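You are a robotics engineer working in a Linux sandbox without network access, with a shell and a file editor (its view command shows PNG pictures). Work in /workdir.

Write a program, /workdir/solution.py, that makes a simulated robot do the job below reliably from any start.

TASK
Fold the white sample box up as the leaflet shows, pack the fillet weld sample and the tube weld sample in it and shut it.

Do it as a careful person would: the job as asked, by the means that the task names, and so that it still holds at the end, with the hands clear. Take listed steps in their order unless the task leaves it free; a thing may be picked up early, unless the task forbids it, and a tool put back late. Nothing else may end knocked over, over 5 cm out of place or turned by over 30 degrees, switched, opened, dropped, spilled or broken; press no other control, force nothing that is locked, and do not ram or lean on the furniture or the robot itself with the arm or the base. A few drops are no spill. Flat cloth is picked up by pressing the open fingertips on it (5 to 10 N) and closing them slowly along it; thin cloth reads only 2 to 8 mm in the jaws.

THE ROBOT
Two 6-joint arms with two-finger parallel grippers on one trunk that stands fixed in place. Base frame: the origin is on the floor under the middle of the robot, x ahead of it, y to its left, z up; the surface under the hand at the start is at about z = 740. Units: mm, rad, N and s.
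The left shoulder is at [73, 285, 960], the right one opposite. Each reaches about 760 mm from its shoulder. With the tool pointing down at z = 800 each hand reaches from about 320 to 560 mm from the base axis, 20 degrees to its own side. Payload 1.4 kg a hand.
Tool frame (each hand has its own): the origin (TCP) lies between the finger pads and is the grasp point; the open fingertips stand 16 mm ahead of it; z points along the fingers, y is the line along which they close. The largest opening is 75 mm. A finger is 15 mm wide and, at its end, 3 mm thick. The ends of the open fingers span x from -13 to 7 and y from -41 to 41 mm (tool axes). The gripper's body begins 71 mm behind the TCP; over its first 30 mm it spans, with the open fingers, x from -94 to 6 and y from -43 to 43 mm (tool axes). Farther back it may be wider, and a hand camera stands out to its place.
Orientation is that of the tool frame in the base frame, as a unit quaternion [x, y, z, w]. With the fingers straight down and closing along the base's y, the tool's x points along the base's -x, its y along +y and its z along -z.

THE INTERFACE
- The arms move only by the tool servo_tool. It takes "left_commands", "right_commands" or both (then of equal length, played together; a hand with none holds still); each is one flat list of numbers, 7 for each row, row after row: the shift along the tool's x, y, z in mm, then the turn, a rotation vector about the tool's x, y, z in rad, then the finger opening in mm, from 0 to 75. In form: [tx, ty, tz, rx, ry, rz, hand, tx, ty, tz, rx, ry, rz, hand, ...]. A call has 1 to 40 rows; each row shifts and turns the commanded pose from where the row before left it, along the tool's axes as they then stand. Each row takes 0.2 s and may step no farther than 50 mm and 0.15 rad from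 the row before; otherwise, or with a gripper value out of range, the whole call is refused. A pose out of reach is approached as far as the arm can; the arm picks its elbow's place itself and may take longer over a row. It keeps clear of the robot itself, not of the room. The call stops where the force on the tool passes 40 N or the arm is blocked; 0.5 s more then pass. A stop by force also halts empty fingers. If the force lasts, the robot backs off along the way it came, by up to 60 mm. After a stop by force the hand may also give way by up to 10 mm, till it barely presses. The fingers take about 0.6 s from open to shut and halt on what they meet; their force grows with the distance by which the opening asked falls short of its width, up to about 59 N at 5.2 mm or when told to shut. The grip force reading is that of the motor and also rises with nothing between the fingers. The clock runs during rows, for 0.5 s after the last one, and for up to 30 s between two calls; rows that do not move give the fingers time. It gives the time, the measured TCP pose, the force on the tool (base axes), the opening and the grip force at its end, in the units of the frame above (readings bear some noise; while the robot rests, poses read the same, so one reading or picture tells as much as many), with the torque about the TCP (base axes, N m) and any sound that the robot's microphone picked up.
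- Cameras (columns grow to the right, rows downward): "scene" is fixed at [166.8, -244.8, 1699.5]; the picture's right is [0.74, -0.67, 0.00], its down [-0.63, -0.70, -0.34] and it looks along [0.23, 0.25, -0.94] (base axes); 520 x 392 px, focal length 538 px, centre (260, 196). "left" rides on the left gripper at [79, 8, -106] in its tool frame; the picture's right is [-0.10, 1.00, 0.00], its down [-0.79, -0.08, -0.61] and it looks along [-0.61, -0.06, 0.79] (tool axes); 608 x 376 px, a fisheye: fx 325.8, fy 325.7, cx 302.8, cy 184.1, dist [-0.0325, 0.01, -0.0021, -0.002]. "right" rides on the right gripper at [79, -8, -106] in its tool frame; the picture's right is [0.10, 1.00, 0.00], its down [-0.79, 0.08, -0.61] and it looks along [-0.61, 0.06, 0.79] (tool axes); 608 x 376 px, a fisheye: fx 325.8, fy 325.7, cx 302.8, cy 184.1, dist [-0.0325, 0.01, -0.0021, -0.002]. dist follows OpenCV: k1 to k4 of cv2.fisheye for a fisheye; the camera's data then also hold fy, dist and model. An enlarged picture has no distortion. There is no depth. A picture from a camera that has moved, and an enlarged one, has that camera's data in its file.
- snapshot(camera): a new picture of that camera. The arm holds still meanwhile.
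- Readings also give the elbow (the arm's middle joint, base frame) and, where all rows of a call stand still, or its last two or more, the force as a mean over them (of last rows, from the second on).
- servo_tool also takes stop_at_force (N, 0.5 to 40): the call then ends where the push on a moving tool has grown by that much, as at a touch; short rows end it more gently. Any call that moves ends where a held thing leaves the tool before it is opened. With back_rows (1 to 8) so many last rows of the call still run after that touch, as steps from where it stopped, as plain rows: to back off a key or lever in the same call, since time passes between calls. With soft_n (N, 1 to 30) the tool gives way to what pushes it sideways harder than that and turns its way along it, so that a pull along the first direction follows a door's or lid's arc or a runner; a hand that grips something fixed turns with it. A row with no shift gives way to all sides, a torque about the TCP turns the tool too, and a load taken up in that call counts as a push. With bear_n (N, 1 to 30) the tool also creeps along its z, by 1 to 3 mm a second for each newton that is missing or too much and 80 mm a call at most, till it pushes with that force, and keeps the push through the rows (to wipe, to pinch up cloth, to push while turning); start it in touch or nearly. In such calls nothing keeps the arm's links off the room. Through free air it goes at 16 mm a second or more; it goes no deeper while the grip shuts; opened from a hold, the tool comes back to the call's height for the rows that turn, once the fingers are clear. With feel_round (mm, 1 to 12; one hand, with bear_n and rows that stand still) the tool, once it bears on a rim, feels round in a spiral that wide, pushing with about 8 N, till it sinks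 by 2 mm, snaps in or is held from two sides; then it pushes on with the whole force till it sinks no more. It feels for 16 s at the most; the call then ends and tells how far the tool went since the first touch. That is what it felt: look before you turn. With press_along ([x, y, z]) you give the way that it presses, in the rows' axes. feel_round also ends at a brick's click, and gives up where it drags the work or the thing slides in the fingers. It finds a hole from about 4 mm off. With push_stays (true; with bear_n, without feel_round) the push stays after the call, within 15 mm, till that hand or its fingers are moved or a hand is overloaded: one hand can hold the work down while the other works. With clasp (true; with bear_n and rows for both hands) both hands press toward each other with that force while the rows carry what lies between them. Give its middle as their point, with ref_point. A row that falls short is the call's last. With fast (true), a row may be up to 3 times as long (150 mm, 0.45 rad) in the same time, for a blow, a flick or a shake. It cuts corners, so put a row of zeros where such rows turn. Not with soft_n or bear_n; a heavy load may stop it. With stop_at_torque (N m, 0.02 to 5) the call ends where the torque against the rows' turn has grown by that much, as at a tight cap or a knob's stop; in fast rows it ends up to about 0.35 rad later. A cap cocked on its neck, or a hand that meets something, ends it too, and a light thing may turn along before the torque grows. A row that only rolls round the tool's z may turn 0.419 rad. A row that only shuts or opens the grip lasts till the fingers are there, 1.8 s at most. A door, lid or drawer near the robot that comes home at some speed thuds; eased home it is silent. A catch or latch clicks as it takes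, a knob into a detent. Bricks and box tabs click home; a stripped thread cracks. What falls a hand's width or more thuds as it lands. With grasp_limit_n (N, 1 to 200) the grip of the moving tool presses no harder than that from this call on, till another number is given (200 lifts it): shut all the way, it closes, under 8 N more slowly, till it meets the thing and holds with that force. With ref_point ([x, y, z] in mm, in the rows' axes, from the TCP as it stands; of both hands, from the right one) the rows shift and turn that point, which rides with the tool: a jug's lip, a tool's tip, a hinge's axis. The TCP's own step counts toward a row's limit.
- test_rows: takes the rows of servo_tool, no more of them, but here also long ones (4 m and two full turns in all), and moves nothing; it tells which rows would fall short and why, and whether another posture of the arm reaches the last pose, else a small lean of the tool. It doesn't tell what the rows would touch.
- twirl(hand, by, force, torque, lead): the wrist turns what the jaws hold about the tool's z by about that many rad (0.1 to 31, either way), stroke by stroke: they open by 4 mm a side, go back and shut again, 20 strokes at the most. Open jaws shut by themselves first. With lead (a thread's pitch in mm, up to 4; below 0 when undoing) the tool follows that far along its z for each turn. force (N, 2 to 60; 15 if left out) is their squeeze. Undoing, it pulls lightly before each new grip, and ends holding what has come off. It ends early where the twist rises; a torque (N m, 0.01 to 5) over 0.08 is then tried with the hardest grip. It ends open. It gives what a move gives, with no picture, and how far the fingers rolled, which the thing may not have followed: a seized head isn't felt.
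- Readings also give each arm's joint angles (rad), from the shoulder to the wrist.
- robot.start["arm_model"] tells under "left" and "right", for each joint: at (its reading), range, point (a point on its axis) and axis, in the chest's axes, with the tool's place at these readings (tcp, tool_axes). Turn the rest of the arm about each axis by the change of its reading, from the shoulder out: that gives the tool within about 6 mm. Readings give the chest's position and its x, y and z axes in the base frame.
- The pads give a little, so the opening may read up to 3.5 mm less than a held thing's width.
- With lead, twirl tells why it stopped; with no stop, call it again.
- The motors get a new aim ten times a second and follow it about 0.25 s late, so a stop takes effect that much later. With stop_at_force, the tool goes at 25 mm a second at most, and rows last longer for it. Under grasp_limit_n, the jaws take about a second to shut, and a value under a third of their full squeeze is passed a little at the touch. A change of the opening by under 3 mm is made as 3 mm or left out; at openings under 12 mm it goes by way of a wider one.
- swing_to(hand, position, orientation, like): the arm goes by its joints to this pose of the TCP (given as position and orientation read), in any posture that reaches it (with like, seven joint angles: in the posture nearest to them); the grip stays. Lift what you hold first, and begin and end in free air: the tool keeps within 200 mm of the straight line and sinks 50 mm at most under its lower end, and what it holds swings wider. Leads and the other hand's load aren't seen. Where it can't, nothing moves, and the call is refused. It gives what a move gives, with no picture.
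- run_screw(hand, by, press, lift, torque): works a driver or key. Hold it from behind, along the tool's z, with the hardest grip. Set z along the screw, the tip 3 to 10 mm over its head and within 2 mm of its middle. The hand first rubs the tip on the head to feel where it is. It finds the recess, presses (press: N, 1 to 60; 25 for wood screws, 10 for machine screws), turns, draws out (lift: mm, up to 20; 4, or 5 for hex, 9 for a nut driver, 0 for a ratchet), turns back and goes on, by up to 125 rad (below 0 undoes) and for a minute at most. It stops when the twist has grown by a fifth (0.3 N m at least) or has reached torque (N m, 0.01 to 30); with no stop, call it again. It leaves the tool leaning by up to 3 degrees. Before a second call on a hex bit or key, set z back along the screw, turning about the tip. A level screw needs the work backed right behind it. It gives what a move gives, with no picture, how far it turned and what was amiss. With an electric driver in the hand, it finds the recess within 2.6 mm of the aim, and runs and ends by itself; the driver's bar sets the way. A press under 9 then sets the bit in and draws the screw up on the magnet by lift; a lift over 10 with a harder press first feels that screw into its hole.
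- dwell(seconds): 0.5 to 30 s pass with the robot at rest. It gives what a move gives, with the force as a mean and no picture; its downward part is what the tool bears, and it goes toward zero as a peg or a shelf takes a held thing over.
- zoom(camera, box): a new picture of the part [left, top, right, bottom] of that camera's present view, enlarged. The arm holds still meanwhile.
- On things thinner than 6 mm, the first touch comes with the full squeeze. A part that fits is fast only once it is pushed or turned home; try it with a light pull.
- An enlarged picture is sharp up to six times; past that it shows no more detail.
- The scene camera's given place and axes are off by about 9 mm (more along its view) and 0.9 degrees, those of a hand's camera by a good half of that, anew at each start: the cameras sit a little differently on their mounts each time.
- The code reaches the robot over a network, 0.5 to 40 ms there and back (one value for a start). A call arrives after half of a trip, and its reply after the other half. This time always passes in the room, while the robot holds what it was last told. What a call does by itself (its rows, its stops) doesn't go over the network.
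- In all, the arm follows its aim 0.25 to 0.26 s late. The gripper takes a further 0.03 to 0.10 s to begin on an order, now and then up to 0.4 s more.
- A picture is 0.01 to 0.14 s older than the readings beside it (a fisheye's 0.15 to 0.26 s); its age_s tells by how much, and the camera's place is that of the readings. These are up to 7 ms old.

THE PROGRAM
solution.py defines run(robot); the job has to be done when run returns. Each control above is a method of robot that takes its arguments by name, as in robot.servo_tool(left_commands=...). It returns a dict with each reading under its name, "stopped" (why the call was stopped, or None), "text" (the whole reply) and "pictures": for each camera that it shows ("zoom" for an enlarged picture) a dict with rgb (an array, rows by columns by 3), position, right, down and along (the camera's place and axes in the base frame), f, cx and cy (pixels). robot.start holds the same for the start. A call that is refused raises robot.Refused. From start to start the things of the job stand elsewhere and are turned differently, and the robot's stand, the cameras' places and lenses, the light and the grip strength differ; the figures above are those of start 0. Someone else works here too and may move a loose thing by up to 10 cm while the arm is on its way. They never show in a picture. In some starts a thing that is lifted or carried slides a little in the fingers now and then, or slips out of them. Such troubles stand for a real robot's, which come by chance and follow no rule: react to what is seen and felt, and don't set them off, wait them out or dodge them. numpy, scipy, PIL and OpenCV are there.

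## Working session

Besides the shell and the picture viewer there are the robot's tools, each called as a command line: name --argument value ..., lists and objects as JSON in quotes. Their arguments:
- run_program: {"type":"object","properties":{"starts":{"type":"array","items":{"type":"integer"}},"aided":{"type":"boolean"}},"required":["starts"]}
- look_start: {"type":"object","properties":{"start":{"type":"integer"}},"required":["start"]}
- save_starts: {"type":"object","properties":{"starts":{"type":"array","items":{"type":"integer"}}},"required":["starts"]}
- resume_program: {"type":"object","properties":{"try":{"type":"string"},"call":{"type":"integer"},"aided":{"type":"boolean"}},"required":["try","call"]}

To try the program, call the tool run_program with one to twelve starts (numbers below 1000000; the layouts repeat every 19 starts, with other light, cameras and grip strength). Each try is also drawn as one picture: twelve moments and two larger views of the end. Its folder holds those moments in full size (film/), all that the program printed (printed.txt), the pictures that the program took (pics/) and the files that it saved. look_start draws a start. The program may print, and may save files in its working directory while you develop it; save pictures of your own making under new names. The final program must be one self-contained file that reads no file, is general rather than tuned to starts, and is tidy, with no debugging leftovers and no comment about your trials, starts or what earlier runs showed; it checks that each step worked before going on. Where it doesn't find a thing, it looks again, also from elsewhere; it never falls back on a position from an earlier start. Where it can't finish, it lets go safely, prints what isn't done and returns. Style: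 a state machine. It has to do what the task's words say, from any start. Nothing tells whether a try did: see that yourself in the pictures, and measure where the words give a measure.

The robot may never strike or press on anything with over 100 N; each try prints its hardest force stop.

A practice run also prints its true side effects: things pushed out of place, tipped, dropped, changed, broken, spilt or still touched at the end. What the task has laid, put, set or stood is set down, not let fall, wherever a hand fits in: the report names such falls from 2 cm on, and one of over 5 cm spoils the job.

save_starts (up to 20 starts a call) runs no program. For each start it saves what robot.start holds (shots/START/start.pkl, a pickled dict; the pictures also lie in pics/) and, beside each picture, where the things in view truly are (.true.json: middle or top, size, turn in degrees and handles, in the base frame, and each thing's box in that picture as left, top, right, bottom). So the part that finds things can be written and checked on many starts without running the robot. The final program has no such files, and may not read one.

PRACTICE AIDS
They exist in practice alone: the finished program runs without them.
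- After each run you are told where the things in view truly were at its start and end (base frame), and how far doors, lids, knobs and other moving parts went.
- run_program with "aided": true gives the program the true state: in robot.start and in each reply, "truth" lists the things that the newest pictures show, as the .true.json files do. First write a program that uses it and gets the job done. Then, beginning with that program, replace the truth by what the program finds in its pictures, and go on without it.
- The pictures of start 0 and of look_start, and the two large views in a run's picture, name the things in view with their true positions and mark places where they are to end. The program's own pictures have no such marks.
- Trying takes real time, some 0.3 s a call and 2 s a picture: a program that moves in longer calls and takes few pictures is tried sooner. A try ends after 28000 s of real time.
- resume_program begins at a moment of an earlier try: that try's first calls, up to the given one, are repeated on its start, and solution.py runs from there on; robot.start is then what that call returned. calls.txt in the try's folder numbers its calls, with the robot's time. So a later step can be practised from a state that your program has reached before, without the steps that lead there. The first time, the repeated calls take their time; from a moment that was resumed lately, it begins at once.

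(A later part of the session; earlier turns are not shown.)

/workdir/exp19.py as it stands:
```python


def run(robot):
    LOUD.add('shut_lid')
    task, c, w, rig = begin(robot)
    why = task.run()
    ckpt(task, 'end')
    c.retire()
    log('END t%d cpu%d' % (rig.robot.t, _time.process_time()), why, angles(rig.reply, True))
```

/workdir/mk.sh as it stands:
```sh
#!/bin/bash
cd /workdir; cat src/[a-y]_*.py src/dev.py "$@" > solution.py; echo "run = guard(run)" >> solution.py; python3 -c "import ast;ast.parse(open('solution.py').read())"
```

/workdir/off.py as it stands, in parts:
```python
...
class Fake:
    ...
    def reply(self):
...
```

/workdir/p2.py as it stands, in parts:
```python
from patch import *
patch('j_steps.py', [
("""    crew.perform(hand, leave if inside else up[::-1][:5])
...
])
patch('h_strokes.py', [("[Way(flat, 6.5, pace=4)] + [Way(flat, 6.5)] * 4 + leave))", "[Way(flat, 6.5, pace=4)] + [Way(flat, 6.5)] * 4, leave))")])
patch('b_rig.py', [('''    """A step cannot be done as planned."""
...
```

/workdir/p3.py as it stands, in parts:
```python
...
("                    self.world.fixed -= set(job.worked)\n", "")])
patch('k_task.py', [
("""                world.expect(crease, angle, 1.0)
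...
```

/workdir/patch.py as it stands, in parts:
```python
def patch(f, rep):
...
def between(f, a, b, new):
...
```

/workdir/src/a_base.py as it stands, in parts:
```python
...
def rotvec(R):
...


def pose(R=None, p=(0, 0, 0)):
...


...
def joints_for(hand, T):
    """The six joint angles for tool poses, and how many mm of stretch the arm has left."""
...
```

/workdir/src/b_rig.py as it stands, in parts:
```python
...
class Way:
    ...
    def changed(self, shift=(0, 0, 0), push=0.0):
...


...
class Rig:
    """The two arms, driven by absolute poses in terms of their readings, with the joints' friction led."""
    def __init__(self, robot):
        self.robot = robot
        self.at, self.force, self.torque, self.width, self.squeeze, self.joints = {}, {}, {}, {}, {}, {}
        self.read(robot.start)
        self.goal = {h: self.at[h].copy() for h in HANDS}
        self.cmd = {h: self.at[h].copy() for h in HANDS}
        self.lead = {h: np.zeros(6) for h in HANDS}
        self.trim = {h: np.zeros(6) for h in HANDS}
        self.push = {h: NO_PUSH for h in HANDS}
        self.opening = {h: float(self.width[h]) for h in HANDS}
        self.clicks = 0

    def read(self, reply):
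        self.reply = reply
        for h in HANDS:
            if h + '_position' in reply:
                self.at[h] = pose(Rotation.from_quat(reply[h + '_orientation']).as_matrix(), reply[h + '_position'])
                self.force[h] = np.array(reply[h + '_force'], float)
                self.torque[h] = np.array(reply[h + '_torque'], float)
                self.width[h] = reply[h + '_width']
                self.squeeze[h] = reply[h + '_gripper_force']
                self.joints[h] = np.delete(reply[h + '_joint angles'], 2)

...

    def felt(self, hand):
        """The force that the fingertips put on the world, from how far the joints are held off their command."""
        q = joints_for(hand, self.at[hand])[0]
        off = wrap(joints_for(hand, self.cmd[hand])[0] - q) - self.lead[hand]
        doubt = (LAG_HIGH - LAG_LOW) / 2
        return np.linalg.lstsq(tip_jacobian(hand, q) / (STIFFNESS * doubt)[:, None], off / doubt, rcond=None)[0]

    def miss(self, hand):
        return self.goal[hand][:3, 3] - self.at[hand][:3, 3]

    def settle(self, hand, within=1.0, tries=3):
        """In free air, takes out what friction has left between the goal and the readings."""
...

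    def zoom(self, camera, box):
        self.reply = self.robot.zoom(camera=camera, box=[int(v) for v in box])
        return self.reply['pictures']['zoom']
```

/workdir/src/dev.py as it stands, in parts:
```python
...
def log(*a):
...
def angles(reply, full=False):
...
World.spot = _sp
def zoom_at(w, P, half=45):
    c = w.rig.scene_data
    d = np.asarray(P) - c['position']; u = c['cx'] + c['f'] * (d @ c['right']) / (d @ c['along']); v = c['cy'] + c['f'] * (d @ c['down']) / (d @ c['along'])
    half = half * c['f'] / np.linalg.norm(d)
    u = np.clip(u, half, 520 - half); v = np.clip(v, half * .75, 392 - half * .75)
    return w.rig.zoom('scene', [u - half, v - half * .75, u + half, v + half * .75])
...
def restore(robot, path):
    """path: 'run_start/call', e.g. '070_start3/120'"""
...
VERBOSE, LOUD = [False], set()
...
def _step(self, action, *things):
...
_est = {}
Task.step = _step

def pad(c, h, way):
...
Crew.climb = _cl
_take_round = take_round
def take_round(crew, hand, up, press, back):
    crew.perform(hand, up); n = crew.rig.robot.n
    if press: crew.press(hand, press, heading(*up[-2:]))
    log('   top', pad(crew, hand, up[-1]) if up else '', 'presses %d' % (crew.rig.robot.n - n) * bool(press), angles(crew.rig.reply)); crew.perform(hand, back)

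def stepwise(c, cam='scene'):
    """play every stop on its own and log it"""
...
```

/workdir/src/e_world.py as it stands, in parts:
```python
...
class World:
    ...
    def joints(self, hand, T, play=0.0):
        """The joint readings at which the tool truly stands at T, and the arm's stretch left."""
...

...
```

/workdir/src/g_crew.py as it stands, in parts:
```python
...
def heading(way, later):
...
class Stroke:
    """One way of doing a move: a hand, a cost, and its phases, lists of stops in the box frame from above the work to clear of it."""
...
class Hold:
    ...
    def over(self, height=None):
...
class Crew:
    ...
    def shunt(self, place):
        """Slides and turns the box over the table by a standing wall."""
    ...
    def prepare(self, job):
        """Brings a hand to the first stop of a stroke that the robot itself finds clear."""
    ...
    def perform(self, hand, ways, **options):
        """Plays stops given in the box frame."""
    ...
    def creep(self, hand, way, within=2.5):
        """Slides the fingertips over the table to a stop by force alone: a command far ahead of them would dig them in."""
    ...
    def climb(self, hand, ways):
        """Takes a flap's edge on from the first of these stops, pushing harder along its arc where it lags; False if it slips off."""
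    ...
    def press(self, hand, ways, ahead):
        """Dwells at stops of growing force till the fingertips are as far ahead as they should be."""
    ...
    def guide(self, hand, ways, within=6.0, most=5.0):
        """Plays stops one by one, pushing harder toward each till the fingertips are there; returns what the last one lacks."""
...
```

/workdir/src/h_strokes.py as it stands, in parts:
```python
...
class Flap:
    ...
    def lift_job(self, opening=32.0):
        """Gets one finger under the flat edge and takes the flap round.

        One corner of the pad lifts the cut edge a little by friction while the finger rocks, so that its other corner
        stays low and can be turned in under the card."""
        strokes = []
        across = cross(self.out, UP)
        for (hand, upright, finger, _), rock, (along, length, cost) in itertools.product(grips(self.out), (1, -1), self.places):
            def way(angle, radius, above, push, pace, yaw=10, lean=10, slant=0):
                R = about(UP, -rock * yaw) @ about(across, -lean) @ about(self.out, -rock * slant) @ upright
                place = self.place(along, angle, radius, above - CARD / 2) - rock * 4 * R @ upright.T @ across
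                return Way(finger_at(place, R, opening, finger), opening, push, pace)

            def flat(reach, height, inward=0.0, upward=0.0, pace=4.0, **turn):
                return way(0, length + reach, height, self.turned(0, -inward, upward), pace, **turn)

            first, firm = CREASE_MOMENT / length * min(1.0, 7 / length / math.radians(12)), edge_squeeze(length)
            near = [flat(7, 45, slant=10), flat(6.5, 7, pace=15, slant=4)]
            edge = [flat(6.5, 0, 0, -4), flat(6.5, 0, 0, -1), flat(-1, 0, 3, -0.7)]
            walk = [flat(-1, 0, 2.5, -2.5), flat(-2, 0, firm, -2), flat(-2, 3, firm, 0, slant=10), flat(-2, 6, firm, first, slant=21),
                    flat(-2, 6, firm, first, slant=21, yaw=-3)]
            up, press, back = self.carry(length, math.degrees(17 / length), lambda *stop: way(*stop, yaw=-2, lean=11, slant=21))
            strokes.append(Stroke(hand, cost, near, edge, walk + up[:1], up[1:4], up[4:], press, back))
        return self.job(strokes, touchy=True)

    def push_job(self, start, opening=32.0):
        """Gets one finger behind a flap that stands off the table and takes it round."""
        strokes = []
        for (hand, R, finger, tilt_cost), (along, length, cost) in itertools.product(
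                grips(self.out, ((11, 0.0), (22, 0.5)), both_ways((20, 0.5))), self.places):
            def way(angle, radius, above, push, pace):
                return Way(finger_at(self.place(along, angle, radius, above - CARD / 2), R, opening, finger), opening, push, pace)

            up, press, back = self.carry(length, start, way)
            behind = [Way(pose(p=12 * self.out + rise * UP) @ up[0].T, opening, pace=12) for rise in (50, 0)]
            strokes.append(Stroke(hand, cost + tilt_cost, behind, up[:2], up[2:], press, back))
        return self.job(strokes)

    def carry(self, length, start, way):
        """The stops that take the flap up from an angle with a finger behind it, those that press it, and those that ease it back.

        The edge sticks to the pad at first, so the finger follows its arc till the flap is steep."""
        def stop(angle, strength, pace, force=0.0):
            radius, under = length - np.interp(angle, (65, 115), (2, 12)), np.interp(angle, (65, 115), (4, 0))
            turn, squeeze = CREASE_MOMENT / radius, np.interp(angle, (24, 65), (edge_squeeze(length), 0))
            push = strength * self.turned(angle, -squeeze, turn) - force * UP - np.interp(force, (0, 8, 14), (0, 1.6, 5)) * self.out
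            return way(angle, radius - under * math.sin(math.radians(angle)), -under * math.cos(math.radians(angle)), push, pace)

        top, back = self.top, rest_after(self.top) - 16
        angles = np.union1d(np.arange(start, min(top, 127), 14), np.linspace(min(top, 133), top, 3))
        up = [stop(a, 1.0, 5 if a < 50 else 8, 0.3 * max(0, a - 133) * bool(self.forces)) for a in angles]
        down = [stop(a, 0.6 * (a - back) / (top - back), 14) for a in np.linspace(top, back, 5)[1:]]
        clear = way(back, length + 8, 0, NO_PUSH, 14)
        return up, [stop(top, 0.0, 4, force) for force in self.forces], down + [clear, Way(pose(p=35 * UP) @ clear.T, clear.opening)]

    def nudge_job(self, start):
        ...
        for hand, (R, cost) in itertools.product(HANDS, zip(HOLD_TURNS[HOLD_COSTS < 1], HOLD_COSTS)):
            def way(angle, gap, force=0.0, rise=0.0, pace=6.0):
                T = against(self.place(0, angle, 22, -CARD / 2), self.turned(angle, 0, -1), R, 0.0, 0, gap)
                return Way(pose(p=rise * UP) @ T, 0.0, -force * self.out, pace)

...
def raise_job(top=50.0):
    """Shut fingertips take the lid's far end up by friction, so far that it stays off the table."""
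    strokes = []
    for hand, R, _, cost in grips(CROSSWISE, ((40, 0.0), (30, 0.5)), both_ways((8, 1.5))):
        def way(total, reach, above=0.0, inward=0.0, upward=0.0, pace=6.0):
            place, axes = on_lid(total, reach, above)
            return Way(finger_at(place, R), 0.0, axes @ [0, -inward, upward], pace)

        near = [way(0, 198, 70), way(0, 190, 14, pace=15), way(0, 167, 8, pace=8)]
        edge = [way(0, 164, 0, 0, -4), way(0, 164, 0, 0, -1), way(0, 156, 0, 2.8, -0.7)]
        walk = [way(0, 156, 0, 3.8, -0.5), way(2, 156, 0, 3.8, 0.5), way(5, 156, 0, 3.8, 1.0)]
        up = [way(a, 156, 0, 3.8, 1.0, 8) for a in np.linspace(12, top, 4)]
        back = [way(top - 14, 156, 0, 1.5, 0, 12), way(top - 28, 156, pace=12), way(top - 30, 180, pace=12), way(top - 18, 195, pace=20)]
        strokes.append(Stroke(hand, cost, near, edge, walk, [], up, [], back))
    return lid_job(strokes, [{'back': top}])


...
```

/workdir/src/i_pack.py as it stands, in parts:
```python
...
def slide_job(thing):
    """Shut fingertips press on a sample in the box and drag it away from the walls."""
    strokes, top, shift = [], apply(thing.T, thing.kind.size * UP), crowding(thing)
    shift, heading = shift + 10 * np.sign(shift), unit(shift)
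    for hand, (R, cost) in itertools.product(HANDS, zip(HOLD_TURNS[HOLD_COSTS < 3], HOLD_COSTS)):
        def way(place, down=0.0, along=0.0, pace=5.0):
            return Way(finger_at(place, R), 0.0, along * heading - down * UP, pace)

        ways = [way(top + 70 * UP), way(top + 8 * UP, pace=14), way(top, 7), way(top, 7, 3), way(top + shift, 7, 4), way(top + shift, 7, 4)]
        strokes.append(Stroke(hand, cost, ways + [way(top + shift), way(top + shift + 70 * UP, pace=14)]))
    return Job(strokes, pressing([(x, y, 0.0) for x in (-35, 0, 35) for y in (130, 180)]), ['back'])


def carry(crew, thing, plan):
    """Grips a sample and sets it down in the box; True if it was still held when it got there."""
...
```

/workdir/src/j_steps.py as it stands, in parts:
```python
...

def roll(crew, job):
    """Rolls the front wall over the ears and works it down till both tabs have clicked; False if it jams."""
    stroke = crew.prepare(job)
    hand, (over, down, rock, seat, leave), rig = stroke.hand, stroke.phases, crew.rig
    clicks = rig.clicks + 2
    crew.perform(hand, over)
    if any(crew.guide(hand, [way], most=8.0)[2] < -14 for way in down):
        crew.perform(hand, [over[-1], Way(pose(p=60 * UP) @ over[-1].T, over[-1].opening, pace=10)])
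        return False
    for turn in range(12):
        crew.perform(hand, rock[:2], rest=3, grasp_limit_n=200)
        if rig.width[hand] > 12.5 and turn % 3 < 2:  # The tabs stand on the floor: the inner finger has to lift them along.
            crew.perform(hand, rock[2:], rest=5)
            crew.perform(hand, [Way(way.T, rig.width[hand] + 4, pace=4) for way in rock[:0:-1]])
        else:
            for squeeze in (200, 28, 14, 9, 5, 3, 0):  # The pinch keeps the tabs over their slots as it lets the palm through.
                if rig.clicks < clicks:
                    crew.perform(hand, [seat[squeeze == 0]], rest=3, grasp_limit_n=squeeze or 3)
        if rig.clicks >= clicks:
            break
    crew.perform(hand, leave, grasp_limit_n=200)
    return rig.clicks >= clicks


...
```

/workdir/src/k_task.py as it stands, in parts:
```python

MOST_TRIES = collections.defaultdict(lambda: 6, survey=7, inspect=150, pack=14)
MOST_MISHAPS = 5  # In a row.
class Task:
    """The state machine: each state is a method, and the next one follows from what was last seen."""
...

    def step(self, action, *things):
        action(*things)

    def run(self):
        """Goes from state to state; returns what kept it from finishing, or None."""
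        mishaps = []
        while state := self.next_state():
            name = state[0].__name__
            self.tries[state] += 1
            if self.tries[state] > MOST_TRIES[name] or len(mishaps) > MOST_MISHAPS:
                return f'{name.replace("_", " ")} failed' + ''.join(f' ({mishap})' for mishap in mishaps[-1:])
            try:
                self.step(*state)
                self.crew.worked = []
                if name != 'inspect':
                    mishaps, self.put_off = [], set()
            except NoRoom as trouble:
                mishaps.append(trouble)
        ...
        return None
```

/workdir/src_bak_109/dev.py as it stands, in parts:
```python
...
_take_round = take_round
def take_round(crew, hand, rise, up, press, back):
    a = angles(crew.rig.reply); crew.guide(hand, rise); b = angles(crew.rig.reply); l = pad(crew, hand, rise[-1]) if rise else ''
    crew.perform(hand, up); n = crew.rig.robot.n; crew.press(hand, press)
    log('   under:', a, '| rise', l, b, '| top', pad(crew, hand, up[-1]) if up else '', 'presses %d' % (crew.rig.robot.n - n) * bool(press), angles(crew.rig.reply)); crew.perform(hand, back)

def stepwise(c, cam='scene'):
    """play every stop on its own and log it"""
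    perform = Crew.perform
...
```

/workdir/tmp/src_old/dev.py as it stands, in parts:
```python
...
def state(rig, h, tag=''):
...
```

```bash
cd /workdir
cat t63.py; python3 - <<'EOF'
import glob, re, collections
tab = collections.defaultdict(list)
for f in sorted(glob.glob('/workdir/runs/11[16]_start*/log.txt')):
    blocks = re.split(r'(?m)^(?=STATE)', open(f).read())
    for i, b in enumerate(blocks):
        m = re.match(r'STATE (\d+) \S+ \S+ (fold\S* \S+|raise_lid)', b)
        if not m or 'touch' not in b: continue
        j = re.search(r' job \d+ (\w z\[.*?\] x\[.*?\])', b)
        ok = 'TROUBLE' not in b and 'SLIP' not in b and '   top' in b
        rise = re.search(r'rise (\d+)', b)
        tab[m[2], re.sub(r'\s+', ' ', j[1])].append(('ok' if ok else 'B' if 'blocked' in b else 'x') + (rise[1] if rise else ''))
for k in sorted(tab): print(k, ' '.join(tab[k]))
EOF
```

```text
import glob,re,sys,collections
rows=[]
for f in sorted(glob.glob('runs/*/log.txt')):
    if int(f.split('/')[1][:3]) not in map(int,sys.argv[1].split(',')): continue
    cur=None
    for l in open(f).read().split('\n'):
        if l.startswith('STATE'):
            cur=None
            if re.search(r'fold|raise',l): cur=dict(run=f.split('start')[1].split('/')[0],n=l.split()[1],what=l.split()[-1],job='',under='',res=''); rows.append(cur)
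        elif cur and l.startswith(' job'): cur['job']=re.sub(r'\s+',' ',l[9:]).strip()
        elif cur and ('under:' in l or l.startswith('   top')): cur['under']+=re.sub(r'\s+',' ',re.sub(r'box=\d+,-?\d+,\d+,|[bf]e.=\S+|under:|presses','',l))
        elif cur and l.startswith('  =') and not cur['res']: cur['res']=re.sub(r'box=\S+|[bf]e.=\S+','',l[4:].split('|')[0])
        elif cur and 'TROUBLE' in l: cur['under']+='TROUBLE'
st=collections.defaultdict(lambda:[0,0])
for i,r in enumerate(rows):
    again=i+1<len(rows) and rows[i+1]['run']==r['run'] and rows[i+1]['what']==r['what']
    k=r['what']; st[k][0]+=1; st[k][1]+=again
    if (again or len(sys.argv)>3) and re.search(sys.argv[2] if len(sys.argv)>2 else '.',r['what']): print('*'*again+r['run'],r['n'],r['what'],r['job'],'|',r['under'][:120],'=>',r['res'][:30])
print(dict(st))
('fold flap', 'l z[ 0 -2 -10] x[-10 -2 0]') ok3
('fold flap', 'l z[ 0 -2 -10] x[-10 2 0]') ok3 ok3 ok3 ok3 ok3 ok3 ok5 ok3 B
('fold front', 'r z[ 0 2 -10] x[-10 -2 0]') ok3 ok3 ok3 ok3 ok3 ok3 ok3
('fold front', 'r z[ 0 2 -10] x[-10 2 0]') ok3 ok3 ok3 ok3 ok3
('fold wing+', 'l z[ -2 0 -10] x[ -2 -10 0]') ok3 ok4 ok4 ok3 ok4 ok4
('fold wing+', 'l z[ -2 0 -10] x[ 2 10 0]') ok3 ok3 ok3
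('fold wing-', 'r z[ 2 0 -10] x[ -2 -10 0]') ok4 ok3 B ok4 ok4 ok4 ok3 ok4 B ok3 B B
('fold wing-', 'r z[ 2 0 -10] x[ 2 10 0]') ok3
('fold_side side+', 'l z[ -2 0 -10] x[ -2 -10 0]') ok3 B4 ok4 ok4
('fold_side side+', 'l z[ -2 0 -10] x[ 2 10 0]') ok3 ok4 ok4 ok3
('fold_side side+', 'l z[ -2 0 -10] x[-2 10 0]') ok4
('fold_side side+', 'r z[ -2 0 -10] x[ 2 -10 0]') ok4
('fold_side side-', 'l z[ 2 0 -10] x[ 2 -10 0]') ok3 ok3 ok3 ok3 ok3 ok3 ok3 ok3
('fold_side side-', 'r z[ 2 0 -10] x[ 2 10 0]') ok4 ok4
('raise_lid', 'l z[ 0 -6 -8] x[-10 0 0]') ok0 ok0 ok0 ok0 ok0 ok0 ok0 ok0
('raise_lid', 'l z[ 1 -5 -9] x[-10 -1 -1]') ok0
```

```bash
cd /workdir && python3 - <<'EOF'
import glob, re, collections
base = {'survey':1,'fold_side':2,'turn_ear':4,'squash_ear':4,'fold':4,'roll_front':1,'pack':2,'raise_lid':1,'shut_lid':1,'check_lid':1,'nudge':0}
for f in sorted(glob.glob('/workdir/runs/1[01][16]_start*/log.txt')):
    t = open(f).read()
    c = collections.Counter(m for m in re.findall(r'(?m)^STATE \d+ \S+ \S+ (\S+)', t))
    print(f.split('/')[3], {k: v - base[k] for k, v in c.items() if v != base[k]}, 'TR', t.count('TROUBLE'), 'SH', t.count('SHUNT'), re.findall(r'END (\S+ \S+ \S+)', t))
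EOF
awk '/^STATE/{f=($2==612||$2==638)} f' runs/118_start53/log.txt | cut -c1-200
```

```text
101_start21 {'fold_side': 2, 'fold': 1, 'nudge': 2} TR 1 SH 3 ['t1180 cpu178 None']
101_start24 {'fold_side': 3, 'squash_ear': 1, 'nudge': 2} TR 0 SH 4 ['t1159 cpu183 None']
101_start28 {'fold_side': 1, 'nudge': 2, 'pack': 1, 'raise_lid': 1} TR 0 SH 7 ['t1228 cpu221 None']
101_start29 {'fold_side': 2, 'nudge': 2, 'raise_lid': 1} TR 0 SH 5 ['t1192 cpu174 None']
101_start30 {'fold_side': 3, 'nudge': 2, 'pack': 1} TR 0 SH 8 ['t1361 cpu250 None']
101_start32 {'nudge': 2, 'raise_lid': 1} TR 0 SH 7 ['t1174 cpu184 None']
101_start33 {'fold_side': 1, 'turn_ear': 1, 'squash_ear': 3, 'fold': 1, 'nudge': 2} TR 2 SH 14 ['t1393 cpu197 None']
101_start34 {'nudge': 2} TR 0 SH 7 ['t1102 cpu169 None']
106_start20 {'nudge': 2} TR 0 SH 6 ['t1059 cpu151 None']
106_start22 {'fold_side': 1, 'fold': 1, 'nudge': 1} TR 0 SH 4 ['t1056 cpu121 None']
106_start23 {'fold_side': 1, 'squash_ear': 1, 'nudge': 2} TR 1 SH 6 ['t1175 cpu150 None']
106_start25 {'fold_side': 2, 'turn_ear': 1, 'nudge': 2, 'raise_lid': 1} TR 0 SH 7 ['t1293 cpu211 None']
106_start26 {'fold_side': 4} TR 0 SH 0 ['t243 cpu61 fold']
106_start27 {'fold': 1, 'nudge': 2, 'raise_lid': 1} TR 0 SH 9 ['t1372 cpu247 None']
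106_start31 {'fold': 1, 'nudge': 2, 'pack': 1, 'raise_lid': 1} TR 1 SH 5 ['t1101 cpu154 None']
106_start35 {'fold_side': 2, 'fold': 3, 'nudge': 2, 'pack': 1} TR 0 SH 4 ['t1129 cpu160 None']
106_start36 {'nudge': 2} TR 0 SH 3 ['t1008 cpu108 None']
106_start37 {'fold': 1, 'nudge': 2} TR 1 SH 6 ['t1150 cpu174 None']
111_start24 {'fold_side': 1, 'fold': 1, 'nudge': 2} TR 0 SH 4 ['t1115 cpu182 None']
111_start26 {'fold_side': 2, 'nudge': 2, 'raise_lid': 1} TR 0 SH 6 ['t1177 cpu190 None']
111_start35 {'fold_side': 1, 'fold': 5, 'nudge': 1, 'pack': 1, 'raise_lid': 1} TR 0 SH 8 ['t1338 cpu229 None']
111_start38 {'fold_side': 6} TR 0 SH 1 ['t471 cpu67 fold']
111_start39 {'nudge': 2} TR 0 SH 6 ['t1040 cpu139 None']
111_start40 {'fold_side': 1, 'nudge': 2} TR 0 SH 4 ['t1150 cpu208 None']
111_start41 {'fold_side': 2, 'fold': 4, 'nudge': 2} TR 0 SH 10 ['t1555 cpu273 None']
111_start42 {'fold_side': 1, 'nudge': 2} TR 0 SH 7 ['t1113 cpu165 None']
111_start43 {'fold_side': 1, 'nudge': 2} TR 0 SH 4 ['t1033 cpu157 None']
111_start44 {'fold': 3, 'nudge': 2} TR 3 SH 8 ['t1145 cpu161 None']
116_start38 {'fold_side': 1, 'nudge': 2} TR 0 SH 8 ['t1210 cpu245 None']
116_start45 {'fold_side': 2, 'nudge': 2} TR 0 SH 6 ['t1193 cpu200 None']
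116_start46 {'fold_side': 2, 'fold': 2, 'nudge': 2} TR 2 SH 7 ['t1375 cpu246 None']
116_start47 {'squash_ear': 1, 'fold': 1, 'nudge': 2} TR 1 SH 12 ['t1563 cpu498 None']
116_start48 {'fold_side': 1, 'fold': 6, 'nudge': 1} TR 0 SH 10 ['t1406 cpu229 None']
116_start49 {'squash_ear': 1, 'nudge': 2} TR 0 SH 5 ['t1224 cpu271 None']
116_start50 {'squash_ear': 1, 'nudge': 2, 'pack': 2} TR 0 SH 5 ['t1117 cpu195 None']
116_start51 {'fold_side': 1, 'fold': 1, 'nudge': 2} TR 1 SH 10 ['t1436 cpu295 None']
116_start52 {'squash_ear': 3, 'fold': 3, 'nudge': 1} TR 4 SH 14 ['t1483 cpu241 None']
116_start53 {'fold_side': 2, 'fold': -3, 'nudge': 2, 'pack': 8} TR 0 SH 4 ['t1099 cpu176 pack']
STATE 612 t1136 cpu44 raise_lid
  look 618 r 0.69/224 err [ 0 -3  0] T+4 I-4 
  look 623 l 0.83/229 err [-1 -4 -1] T+4 I-4 
 job 624 l z[ 0 -6 -8] x[-10   0   0] hold [  0 -78] z[ 3  5 -8] 
   touch 2.6 off [ 0 11  1]
   crept [2 0 4]
   under: [1 0 5] L=4 box=403,-167,741,1,0 | rise 0 [1 0 5]  
   top [-4 -7 -3]  L=5
  look 638 l 0.85/219 err [-1 -5 -1] T+4 I-4 
  =  | est L=5
STATE 638 t1174 cpu47 raise_lid
  look 641 l 0.87/281 err [-1 -4 -1] T+4 I-4 
 job 642 l z[ 0 -5 -9] x[-10   0   0] hold [  0 -78] z[ 3  5 -8] 
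   touch 2.4 off [ 1 12  1]
   crept [ 2 -6  4]
   under: [ 1 -3  6] L=10 box=403,-166,741,1,0 | rise 0 [ 1 -3  6]  
   top [-3 -6 -3]  L=24
  look 654 l 0.83/246 err [-3 -6 -1] T+4 I-4 
  = L=7 | est B=8 L=8
```

```bash
cd /workdir && awk '/^STATE/{f=($0 ~ /fold (wing|front)/)} f' runs/116_start48/log.txt | grep -v "look" | cut -c1-230;  echo; awk '/^STATE/{f=($0 ~ /fold wing\+/)} f' runs/116_start46/log.txt | grep -v "look" | cut -c1-230
```

```text
STATE 304 t562 cpu91 fold front
 job 318 r z[  0   2 -10] x[-10   2   0] hold [ 0 10] z[  3   0 -10] 
   touch 3.7 off [  1 -11   1]
   crept [ 4 -2  3]
   under: [ 1 -1 -1] F=2 T=2 I=2 box=380,188,741,-29,0 | rise 3 [ 2  5 -5] T=-1 I=-1 
   top [ 1 10  3]  
  =  | est 
STATE 336 t610 cpu93 fold front
 job 340 r z[  0   2 -10] x[-10   2   0] hold [ 0 10] z[  3   0 -10] 
   touch 3.1 off [  1 -11   1]
   crept [ 4 -1  3]
   under: [ 1 -1 -2] T=2 I=2 | rise 3 [ 1  5 -4] T=-1 I=-1 
   top [ 2 11  3]  
  =  | est 
STATE 358 t638 cpu94 fold front
 SHUNT [400. 210. -15.]
  -> F=0 box=396,214,742,-16,0
 job 378 r z[  0   2 -10] x[-10  -2   0] hold [ 0 10] z[  2  -3 -10] 
   touch 3.6 off [ -2 -12   1]
   crept [ 1 -2  3]
   under: [ 0  0 -2] F=3 T=2 I=2 box=396,214,741,-16,0 | rise 3 [ 1 10  5] F=44 T=12 I=11 
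   top [2 6 3]  F=77 T=8 I=7
  = F=26 T=0 I=1 | est F=27
STATE 519 t936 cpu136 fold wing+
 SHUNT [ 350. -140.    0.]
  -> S-=90 fe+=90 fe-=90 F=90 T=82 I=97 box=344,-131,741,1,0
 job 536 l z[ -2   0 -10] x[ -2 -10   0] hold [-40 215] z[  3  -2 -10] 
   touch 3.0 off [10 -2  1]
   crept [ 1 -1  2]
   under: [ 0 -1 -3] w+=10 box=344,-131,742,1,0 | rise 4 [ 2 -1  4] w+=54 
   top [75 -2  5]  w+=30
  = w+=31 | est S+=89 S-=89 fe+=90 fe-=90 F=89 T=86 I=94 w+=33
STATE 558 t1008 cpu153 fold wing+
 job 562 l z[-2 -3 -9] x[ 1 -9  3] hold [-40 215] z[  3  -2 -10] 
   top [-13   7  -6]  box=344,-131,741,1,0
  = box=344,-131,742,1,0 | est 
STATE 571 t1026 cpu155 fold wing+
 job 575 l z[-2 -3 -9] x[-1  9 -3] hold [-40 215] z[  3  -2 -10] 
   top [34 -4 -9]  w+=85
  = w+=46 | est w+=46
STATE 585 t1050 cpu157 fold wing+
 SHUNT [ 305.7 -150.4   -7.5]
  -> box=307,-147,741,-8,0
   !! call 603 servo_tool stopped in row 8 (left hand): the force on the tool passed its limit at 45 N (the readings are from after the stop); the commanded pose is now the measured one :: stopped in row 8 (left hand): the force o
 job 607 r z[-2  3 -9] x[-1 -9 -3] hold [-40 280] z[  2  -3 -10] 
   top [-24 -13  -6]  box=307,-152,742,-8,0
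  =  | est 
STATE 616 t1127 cpu184 fold wing+
 job 620 r z[-2  3 -9] x[-1 -9 -3] hold [-40 280] z[  2  -3 -10] 
   top [ 0 -1 -1]  w+=172 box=307,-152,741,-8,0
  = w+=91 box=307,-152,742,-8,0 | est w+=91
STATE 630 t1146 cpu186 fold wing-
 SHUNT [ 400. -175.    0.]
  -> box=382,-168,741,1,0
 job 654 r z[  2   0 -10] x[ -2 -10   0] hold [ 40 280] z[ -3  -2 -10] 
   touch 3.5 off [-9  0  1]
   crept [1 1 2]
   under: [ 0  0 -3] w-=8 box=382,-168,742,1,0 | rise 4 [16  2 11] w-=78 
   top [2 3 0]  w-=172
  = w-=91 | est w-=91

STATE 532 t975 cpu166 fold wing+
 SHUNT [ 375. -105.    0.]
  -> be+=92 fe+=90 fe-=90 F=90 T=83 I=96 box=377,-92,741,1,0
 job 549 l z[ -2   0 -10] x[ -2 -10   0] hold [-40 185] z[  3  -2 -10] 
   touch 4.7 off [11  1  1]
   crept [1 3 2]
   under: [ 0  1 -2] w+=11 box=377,-92,742,1,0 | rise 4 [1 1 4] w+=57 
   top [28  1  2]  w+=125
  = w+=66 | est fe+=90 fe-=90 F=89 T=86 I=94 w+=66
STATE 569 t1050 cpu183 fold wing+
 job 573 l z[-2 -3 -9] x[ 1 -9  3] hold [-40 185] z[  3  -2 -10] 
   top [ 2  0 -3]  w+=172
  = w+=90 | est w+=90
```

```bash
cd /workdir && cat > exp21.py <<'EOF'


def run(robot):
    task, c, w, rig = restore(robot, '116_start48/519')
    play_ = Rig.play
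    def pl(self, tracks, *a, **k):
        r = play_(self, tracks, *a, **k)
        if c.worked:
            h = c.worker
            d = inv(self.at[h]) @ self.cmd[h]
            log('      off %.0f mm %.0f deg' % (np.linalg.norm(d[:3, 3]), 57.3 * np.linalg.norm(rotvec(d[:3, :3]))), 'dq', np.degrees(joints_for(h, self.cmd[h])[0] - self.joints[h]).round(), 'q', np.degrees(self.joints[h]).round(), 'felt', (self.felt(h) @ w.box[:3, :3]).round())
        return r
    Rig.play = pl
    LOUD.add('all'); stepwise(c, 'left')
    try: task.step(task.fold, WINGS[0])
    except Trouble: pass
EOF
./mk.sh exp21.py
```

```text
(no output)
```

resume_program --try "runs/116_start48" --call 519 --aided true

```text
start 48: the program ran to its end; ended at 1015 s after 51 calls; force stops 0; side effects: sample box lid is still touched; picture: runs/120_start48/film.png
truly, at the start (base frame, mm): white sample box middle [456.0, 177.0, 741.0], turned 26.0 degrees; fillet weld sample middle [399.0, -90.0, 749.0], turned 151.0 degrees; white sample box inside top [455.0, 178.0, 743.0], turned 26.0 degrees; tube weld sample middle [439.0, -203.0, 751.0], turned -163.0 degrees; white sample box lid flap middle [316.0, 461.0, 741.0], turned to 0.0 degrees (shut 90.0, open 0.0); white sample box left lid wing middle [274.0, 332.0, 741.0], turned to 0.0 degrees (shut 90.0, open 0.0); white sample box lid middle [360.0, 371.0, 741.0], turned to 0.0 degrees (shut 90.0, open 0.0); white sample box right lid wing middle [444.0, 415.0, 741.0], turned to 0.0 degrees (shut 90.0, open 0.0); large ball finial middle [396.0, 670.0, 766.0], turned -90.0 degrees; white sample box left front ear middle [408.0, 34.0, 741.0], turned to -0.0 degrees (shut 90.0, open 0.0); white sample box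 back wall middle [407.0, 276.0, 741.0], turned to -0.0 degrees (shut 90.0, open 0.0); white sample box left back ear middle [314.0, 227.0, 741.0], turned to 0.0 degrees (shut 90.0, open 0.0); small ball finial middle [466.0, 670.0, 760.0], turned -90.0 degrees; large ball finial middle [396.0, 740.0, 766.0], turned -90.0 degrees; white sample box right back ear middle [503.0, 320.0, 741.0], turned to 0.0 degrees (shut 90.0, open 0.0); white sample box left side middle [361.0, 130.0, 741.0], turned to -0.0 degrees (shut 90.0, open 0.0)
truly, at the end (base frame, mm): white sample box middle [343.0, -131.0, 742.0], turned 1.0 degrees; fillet weld sample middle [308.0, -124.0, 752.0], turned -89.0 degrees; white sample box inside top [343.0, -129.0, 743.0], turned 1.0 degrees; tube weld sample middle [377.0, -129.0, 754.0], turned -90.0 degrees; white sample box lid middle [340.0, 86.0, 741.0], turned to 0.0 degrees (shut 90.0, open 0.0); white sample box left lid wing middle [246.0, 88.0, 742.0], turned to 0.1 degrees (shut 90.0, open 0.0); white sample box right lid wing middle [412.0, 90.0, 764.0], turned to 91.9 degrees (shut 90.0, open 0.0); white sample box lid flap middle [339.0, 186.0, 742.0], turned to 0.1 degrees (shut 90.0, open 0.0); white sample box back wall middle [342.0, -20.0, 741.0], turned to -0.0 degrees (shut 90.0, open 0.0); white sample box left back ear middle [295.0, -55.0, 771.0], turned to 93.1 degrees (shut 90.0, open 0.0); white sample box right back ear middle [390.0, -53.0, 771.0], turned to 93.4 degrees (shut 90.0, open 0.0); white sample box left side middle [267.0, -132.0, 771.0], turned to 89.5 degrees (shut 90.0, open 0.0); white sample box right side middle [420.0, -130.0, 771.0], turned to 88.9 degrees (shut 90.0, open 0.0); white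 sample box inner wall middle [344.0, -205.0, 772.0], turned to 96.7 degrees (shut 90.0, open 0.0); white sample box wall top middle [345.0, -209.0, 800.0], turned to 82.5 degrees (shut 90.0, open 0.0); leaflet middle [758.0, 152.0, 873.0], turned -96.0 degrees
truly, parts that move: white sample box lid flap turns from 90 (shut) to 0 (open) degrees: 0 at the start, 0 to 0.1 on the way, 0.1 at the end; white sample box left lid wing turns from 90 (shut) to 0 (open) degrees: 0 at the start, 0 to 0.1 on the way, 0.1 at the end; white sample box lid turns from 90 (shut) to 0 (open) degrees: 0 at the start, -0.3 to 0.2 on the way, 0 at the end; white sample box right lid wing turns from 90 (shut) to 0 (open) degrees: 0 at the start, 0 to 172 on the way, 91.9 at the end; white sample box left front ear turns from 90 (shut) to 0 (open) degrees: -0 at the start, -77.4 to 172 on the way, 89.6 at the end; white sample box back wall turns from 90 (shut) to 0 (open) degrees: -0 at the start, -1.1 to 0.6 on the way, -0 at the end; white sample box left back ear turns from 90 (shut) to 0 (open) degrees: 0 at the start, -76 to 172 on the way, 93.1 at the end; white sample box right back ear turns from 90 (shut) to 0 (open) degrees: 0 at the start, -75.5 to 172 on the way, 93.4 at the end
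```

```bash
cd /workdir && awk '/job/{f=1} f' runs/120_start48/log.txt | awk '/^      off/{o=$0; next} /^   \. l \[/{print $0, o; next} !/^   \. l tip/{print}' | sed 's/  */ /g' | cut -c1-220
```

```text
 job 536 l z[ -2 0 -10] x[ -2 -10 0] hold [-40 215] z[ 3 -2 -10] 
 sees S+=89 S-=90 be+=93 be-=93 fe-=90 T=82 I=97 box=343,-131,742,1,0
 . l [106 263 36] off [ -8 5 -10] push [0. 0. 0.] off 13 mm 2 deg dq [ 0. 0. -2. 1. -1. 0.] q [13. 56. 68. 71. 81. 96.] felt [1. 0. 4.]
 . l [105 265 7] off [-9 6 -2] push [0. 0. 0.] off 9 mm 1 deg dq [ 1. 1. -2. -0. 0. 1.] q [15. 59. 69. 67. 86. 97.] felt [ 0. -0. 0.]
 . l [115 259 3] off [1 0 0] push [ 0. 0. -4.] off 12 mm 1 deg dq [-0. 1. 0. -1. 1. 1.] q [17. 61. 66. 68. 90. 99.] felt [ 0. -0. -3.]
 . l [115 259 3] off [1 0 1] push [ 0. 0. -1.] off 3 mm 1 deg dq [-0. 0. 0. -0. 0. 0.] q [17. 61. 66. 68. 90. 99.] felt [ 0. -0. 0.]
 touch 3.1 off [8 0 1]
 . l [112 259 4] off [-1 0 2] push [-3. 0. -1.] off 24 mm 5 deg dq [ 0. 0. 2. 3. -1. -0.] q [17. 60. 66. 68. 89. 99.] felt [-2. -0. 0.]
 . l [109 259 4] off [-2 1 2] push [-4. 0. -1.] off 25 mm 5 deg dq [ 0. -1. 2. 4. -1. -1.] q [17. 60. 67. 68. 89. 99.] felt [-3. -0. 1.]
 . l [105 260 4] off [-2 1 2] push [-4. 0. -0.] off 29 mm 6 deg dq [ 0. -0. 2. 5. -1. -1.] q [ 17. 59. 69. 67. 89. 100.] felt [-3. -0. 1.]
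 crept [-1 1 2]
 . l [106 260 4] off [-1 1 2] push [-2. 0. -2.] off 18 mm 3 deg dq [ 0. -0. 2. 2. -0. -0.] q [ 17. 59. 69. 67. 90. 100.] felt [-2. -0. -2.]
 . l [104 260 4] off [-2 1 2] push [-7. 0. -2.] off 48 mm 11 deg dq [ 1. 1. 2. 8. -2. -1.] q [ 17. 58. 70. 66. 90. 100.] felt [-6. -0. -1.]
 . l [103 260 5] off [-2 1 1] push [-7. 0. 0.] w+=2 off 45 mm 10 deg dq [ 0. -0. 3. 8. -2. -3.] q [14. 58. 72. 64. 81. 96.] felt [-5. -0. 3.]
 . l [103 259 6] off [-2 0 0] push [-7. 0. 3.] w+=5 off 44 mm 11 deg dq [ 0. 1. 2. 9. -2. -3.] q [10. 59. 75. 61. 70. 92.] felt [-6. 0. 5.]
 . l [102 255 6] off [-2 0 -1] push [-7. 0. 3.] off 43 mm 9 deg dq [ 1. -1. 2. 8. -2. -1.] q [ 9. 53. 87. 50. 68. 105.] felt [-6. 0. 3.]
 . l [102 255 11] off [ 0 0 -2] push [-8. 0. 2.] w+=10 off 48 mm 11 deg dq [ 1. -1. 2. 10. -2. -2.] q [ 10. 53. 85. 53. 68. 104.] felt [-7. 0. 3.]
 . l [101 255 14] off [ 4 0 -10] push [-7. 0. 1.] w+=14 off 53 mm 11 deg dq [ 1. -2. 2. 10. -2. -2.] q [ 10. 52. 87. 51. 69. 105.] felt [-7. 1. 4.]
 . l [ 99 255 19] off [ 2 0 -5] push [-8. 0. 3.] w+=19 off 57 mm 13 deg dq [ 1. -1. 2. 12. -3. -2.] q [ 10. 51. 87. 52. 69. 105.] felt [-8. 1. 7.]
 . l [ 91 255 34] off [2 0 1] push [-8. 0. 4.] w+=39 off 54 mm 12 deg dq [ 1. -1. 2. 11. -3. -2.] q [ 10. 48. 89. 53. 68. 105.] felt [-7. 0. 5.]
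 . l [ 79 255 45] off [-1 0 5] push [-7. 0. 4.] w+=59 off 48 mm 11 deg dq [ 1. -0. 2. 9. -3. -2.] q [ 10. 45. 93. 53. 68. 105.] felt [-7. -0. 4.]
 under: [ 0 0 -2] | rise 4 [-1 0 5] 
 . l [ 68 253 42] off [-1 -2 -2] push [-4. 0. 1.] w+=73 off 28 mm 6 deg dq [ 1. -1. 1. 5. -1. -1.] q [ 10. 43. 96. 51. 67. 105.] felt [-4. 1. 2.]
 . l [ 59 253 41] off [ 1 -2 -3] push [-5. 0. 0.] w+=84 off 33 mm 7 deg dq [ 1. -1. 2. 6. -0. -0.] q [ 11. 42. 100. 49. 68. 105.] felt [-5. 1. 2.]
 . l [ 49 253 39] off [ 1 -2 -3] push [-5. 0. -1.] w+=101 off 36 mm 8 deg dq [ 0. -0. 2. 6. 0. -1.] q [ 11. 40. 103. 47. 68. 106.] felt [-5. 2. 1.]
 . l [ 31 253 30] off [-9 -2 -8] push [-5. 0. -2.] w+=138 off 28 mm 6 deg dq [ 0. -1. 1. 6. 1. -1.] q [ 12. 40. 107. 45. 68. 107.] felt [-4. 3. 2.]
 . l [ 26 253 23] off [-5 -2 -9] push [-4. 0. -4.] w+=152 off 27 mm 5 deg dq [-0. -1. 2. 4. 1. -0.] q [ 12. 40. 109. 43. 68. 107.] felt [-3. 2. 1.]
 . l [ 24 253 16] off [ 0 -2 -7] push [-3. 0. -4.] w+=164 off 27 mm 5 deg dq [-0. 0. 2. 3. 2. -0.] q [ 12. 40. 111. 39. 68. 107.] felt [-2. 2. -0.]
 . l [ 24 253 12] off [ 5 -2 -2] push [-1. 0. -5.] w+=172 box=343,-131,741,1,0 off 29 mm 5 deg dq [0. 1. 2. 1. 2. 0.] q [ 12. 40. 112. 38. 68. 107.] felt [-1. 0. -4.]
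 top [ 5 -2 -2] 
 . l [ 26 253 21] off [ 0 -2 -6] push [-1. 0. -2.] w+=157 box=343,-131,742,1,0 off 11 mm 1 deg dq [-0. -1. 0. 3. 1. -1.] q [ 12. 40. 110. 41. 68. 107.] felt [-1. 2. 1.]
 . l [ 34 253 30] off [-5 -2 -7] push [-1. 0. -1.] w+=137 off 7 mm 1 deg dq [-1. -0. -0. 2. 0. -1.] q [ 12. 40. 106. 45. 68. 106.] felt [-0. 2. 2.]
 . l [ 50 253 35] off [-4 -2 -8] push [-1. 0. -0.] w+=106 off 7 mm 1 deg dq [-1. -0. -1. 2. -1. -1.] q [ 11. 41. 102. 48. 69. 106.] felt [-0. 3. 5.]
 . l [ 72 253 35] off [ 0 -2 -9] push [-0. 0. 0.] w+=92 off 7 mm 1 deg dq [-1. -0. -1. 2. -1. -1.] q [ 11. 45. 95. 50. 69. 105.] felt [-0. 2. 4.]
 . l [ 75 253 49] off [ 0 -2 -9] push [0. 0. 0.] off 17 mm 2 deg dq [-1. -2. -0. 1. -1. -1.] q [ 10. 44. 93. 54. 69. 105.] felt [0. 2. 4.]
 . l [ 75 252 85] off [ 0 -3 -8] push [0. 0. 0.] off 16 mm 2 deg dq [-1. -2. -1. 1. -1. -1.] q [ 11. 40. 91. 60. 69. 105.] felt [0. 2. 5.]
```

```bash
cd /workdir && cat > p1.py <<'EOF'
from patch import *
patch('h_strokes.py', [
("""            up, press, back = self.carry(length, math.degrees(17 / length), lambda *stop: way(*stop, yaw=-2, lean=11, slant=21))
            strokes.append(Stroke(hand, cost, near, edge, walk + up[:1], up[1:4], up[4:], press, back))
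""", """            rise, *others = self.carry(length, math.degrees(17 / length), 4.0, lambda *stop: way(*stop, yaw=-2, lean=11, slant=21))
            strokes.append(Stroke(hand, cost, near, edge, walk + rise[:1], rise, *others))
"""),
("""            up, press, back = self.carry(length, start, way)
            behind = [Way(pose(p=12 * self.out + rise * UP) @ up[0].T, opening, pace=12) for rise in (50, 0)]
            strokes.append(Stroke(hand, cost + tilt_cost, behind, up[:2], up[2:], press, back))
""", """            rise, *others = self.carry(length, start, np.clip(length * math.sin(math.radians(start)) - 10, 4, 10), way)
            behind = [Way(pose(p=12 * self.out + height * UP) @ rise[0].T, opening, pace=12) for height in (50, 0)]
            strokes.append(Stroke(hand, cost + tilt_cost, behind, rise, *others))
"""),
('''    def carry(self, length, start, way):
        """The stops that take the flap up from an angle with a finger behind it, those that press it, and those that ease it back.

        The edge sticks to the pad at first, so the finger follows its arc till the flap is steep."""
''', '''    def carry(self, length, start, below, way):
        """The stops that take the flap upright from an angle with a finger behind it, take it over, press it and ease it back.

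        The edge sticks to the pad at first, so the finger's end follows its arc, a little below it, till the flap is steep."""
'''),
("np.interp(angle, (65, 115), (4, 0))", "np.interp(angle, (65, 115), (below, 0))"),
("""        return up, [stop(top, 0.0, 4, force) for force in self.forces], down + [clear, Way(pose(p=35 * UP) @ clear.T, clear.opening)]
""", """        steep, press = max(2, np.sum(angles < 92)), [stop(top, 0.0, 4, force) for force in self.forces]
        return up[:steep], up[steep:], press, down + [clear, Way(pose(p=35 * UP) @ clear.T, clear.opening)]
"""),
("near, edge, walk, [], up, [], back))", "near, edge, walk, walk[-1:], up, [], back))"),
("""            def way(angle, gap, force=0.0, rise=0.0, pace=6.0):""", """            def way(angle, gap, force=0.0, rise=0.0, pace=6.0):"""),
])
between('j_steps.py', "def take_round(", "def roll(", '''def take_round(crew, hand, rise, over, press, back):
    """Takes a flap round with a finger that is behind it; False if it slips off."""
    if not crew.climb(hand, rise):
        return give_up(crew, hand, rise[-1])
    crew.perform(hand, over)
    if press:
        crew.press(hand, press, heading(*over[-2:]))
    crew.perform(hand, back)
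    return True


def give_up(crew, hand, way):
    crew.perform(hand, [Way(pose(p=40 * UP) @ way.T, way.opening, pace=14)])
    return False


def push(crew, job):
    """Takes a flap round that stands off the table."""
    stroke = crew.prepare(job)
    hand, (behind, rise, *others) = stroke.hand, stroke.phases
    crew.perform(hand, behind)
    crew.guide(hand, rise[:1])
    return take_round(crew, hand, rise, *others)


def lift(crew, job):
    """Takes a flat flap up by its edge; False if the finger did not get under it or slipped off."""
    stroke = crew.prepare(job)
    hand, (near, edge, walk, rise, *others) = stroke.hand, stroke.phases
    crew.perform(hand, near)
    crew.rig.settle(hand)
    for way in edge[:2]:
        crew.perform(hand, [way])
    shift = UP * np.clip(-crew.lack(hand, edge[1])[2] - 1, -5, 5)  # How much sooner than reckoned the finger met the table.
    crew.creep(hand, edge[2].changed(shift))
    for way in walk:
        crew.perform(hand, [way.changed(shift)])
    lack = crew.lack(hand, walk[-1].changed(shift))
    if np.linalg.norm(lack) > 16:
        return give_up(crew, hand, walk[-1])
    shift -= lack * [1, 1, 0] * 0.7  # The box has given way, and the finger must keep its squeeze on the edge.
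    return take_round(crew, hand, [way.changed(shift) for way in rise], *others)


''')
patch('k_task.py', [("lambda: 6, survey=7", "lambda: 8, survey=7")])
patch('i_pack.py', [("shift, heading = shift + 10", "shift, ahead = shift + 10"), ("along * heading - down", "along * ahead - down")])
patch('dev.py', [("""_take_round = take_round
def take_round(crew, hand, up, press, back):
    crew.perform(hand, up); n = crew.rig.robot.n
    if press: crew.press(hand, press, heading(*up[-2:]))
    log('   top', pad(crew, hand, up[-1]) if up else '', 'presses %d' % (crew.rig.robot.n - n) * bool(press), angles(crew.rig.reply)); crew.perform(hand, back)
""", """def take_round(crew, hand, rise, up, press, back):
    if not crew.climb(hand, rise): return give_up(crew, hand, rise[-1])
    crew.perform(hand, up); n = crew.rig.robot.n
    if press: crew.press(hand, press, heading(*up[-2:]))
    log('   top', pad(crew, hand, up[-1]) if up else '', 'presses %d' % (crew.rig.robot.n - n) * bool(press), angles(crew.rig.reply)); crew.perform(hand, back)
    return True
""")])
EOF
python3 p1.py; cat patch.py; grep -n "def take_round" -B2 -A3 src/j_steps.py; grep -n "def roll" -B4 src/j_steps.py
```

```text
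def patch(f, rep):
    s=open('/workdir/src/'+f).read()
    for a,b in rep:
        assert a in s, (f, a)
        s=s.replace(a,b)
    open('/workdir/src/'+f,'w').write(s)
def between(f, a, b, new):
    s=open('/workdir/src/'+f).read(); i=s.index(a); j=s.index(b,i) if b else len(s)
    open('/workdir/src/'+f,'w').write(s[:i]+new+s[j:])
16-
17-
18:def take_round(crew, hand, rise, over, press, back):
19-    """Takes a flap round with a finger that is behind it; False if it slips off."""
20-    if not crew.climb(hand, rise):
21-        return give_up(crew, hand, rise[-1])
58-    shift -= lack * [1, 1, 0] * 0.7  # The box has given way, and the finger must keep its squeeze on the edge.
59-    return take_round(crew, hand, [way.changed(shift) for way in rise], *others)
60-
61-
62:def roll(crew, job):
```

```bash
cd /workdir && cat > p1.py <<'EOF'
from patch import *
patch('k_task.py', [("""    def step(self, action, *things):
        action(*things)

""", ""),
("""            name = state[0].__name__
""", """            action, *things = state
            name = action.__name__
"""),
("self.step(*state)", "action(*things)")])
s = open('src/b_rig.py').read()
i, j = s.index("    def felt(self, hand):"), s.index("    def miss(self, hand):")
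felt = s[i:j]; s = s[:i] + s[j:]
i = s.index("\n    def zoom(self")
zoom = s[i:]; s = s[:i]
open('src/b_rig.py', 'w').write(s)
import textwrap
patch('dev.py', [("def zoom_at(", textwrap.dedent(felt) + textwrap.dedent(zoom) + "Rig.felt, Rig.zoom = felt, zoom\ndef zoom_at("),
("Task.step = _step\n", """import functools
_depth = [0]
def _logged(f):
    @functools.wraps(f)
    def g(self, *things):
        if _depth[0]: return f(self, *things)
        _depth[0] += 1
        try: _step(self, functools.wraps(f)(lambda *t: f(self, *t)), *things)
        finally: _depth[0] -= 1
    return g
for _n in 'survey inspect fold fold_side nudge turn_ear squash_ear roll_front pack raise_lid shut_lid check_lid'.split(): setattr(Task, _n, _logged(getattr(Task, _n)))
Task.step = lambda self, action, *things: action(*things)
""")])
EOF
python3 p1.py; tail -12 src/b_rig.py; cat mk.sh; cat src/[a-y]_*.py > tmp/all.py; python3 -m pyflakes tmp/all.py 2>&1 | head; python3 - <<'EOF'
import re, ast
s = open('/workdir/tmp/all.py').read()
t = ast.parse(s)
names = set()
for n in ast.walk(t):
    if isinstance(n, (ast.FunctionDef, ast.ClassDef)): names.add(n.name)
    if isinstance(n, ast.Attribute) and isinstance(n.ctx, ast.Store): names.add(n.attr)
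for n in t.body:
    if isinstance(n, ast.Assign):
        for x in n.targets:
            for y in ast.walk(x):
                if isinstance(y, ast.Name): names.add(y.id)
print([n for n in sorted(names) if len(re.findall(r'\b%s\b' % n, s)) < 2])
print([(a, len(re.findall(r'\.%s\b' % a, s))) for a in ('force', 'torque', 'squeeze', 'reply', 'joints', 'trim')])
print(max(map(len, s.split('\n'))), len(s.split('\n')))
EOF
```

```text
                continue
            if miss < within:
                break
            error = wrap(joints_for(hand, self.goal[hand])[0] - joints_for(hand, self.at[hand])[0])
            lead = np.clip(self.lead[hand] + LAG_GAIN * error, LAG_LOW, LAG_HIGH)
            self.trim[hand] = self.trim[hand] + 0.8 * error * (np.abs(lead - self.lead[hand]) < np.abs(error))
            self.lead[hand] = lead
            self.move(hand, Way(self.goal[hand]))

    def snap(self, camera):
        self.reply = self.robot.snapshot(camera=camera)
        return self.reply['pictures'][camera]
#!/bin/bash
cd /workdir; cat src/[a-y]_*.py src/dev.py "$@" > solution.py; echo "run = guard(run)" >> solution.py; python3 -c "import ast;ast.parse(open('solution.py').read())"
python3.13: No module named pyflakes
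[]
[('force', 2), ('torque', 2), ('squeeze', 2), ('reply', 6), ('joints', 7), ('trim', 7)]
158 2728
```

```bash
cd /workdir && cat > p1.py <<'EOF'
from patch import *
patch('b_rig.py', [("self.at, self.force, self.torque, self.width, self.squeeze, self.joints = {}, {}, {}, {}, {}, {}", "self.at, self.width, self.joints = {}, {}, {}"),
("""                self.force[h] = np.array(reply[h + '_force'], float)
                self.torque[h] = np.array(reply[h + '_torque'], float)
""", ""), ("""                self.squeeze[h] = reply[h + '_gripper_force']
""", "")])
EOF
python3 p1.py; ./mk.sh exp19.py; cp -r src src_bak_121
```

```text
(no output)
```

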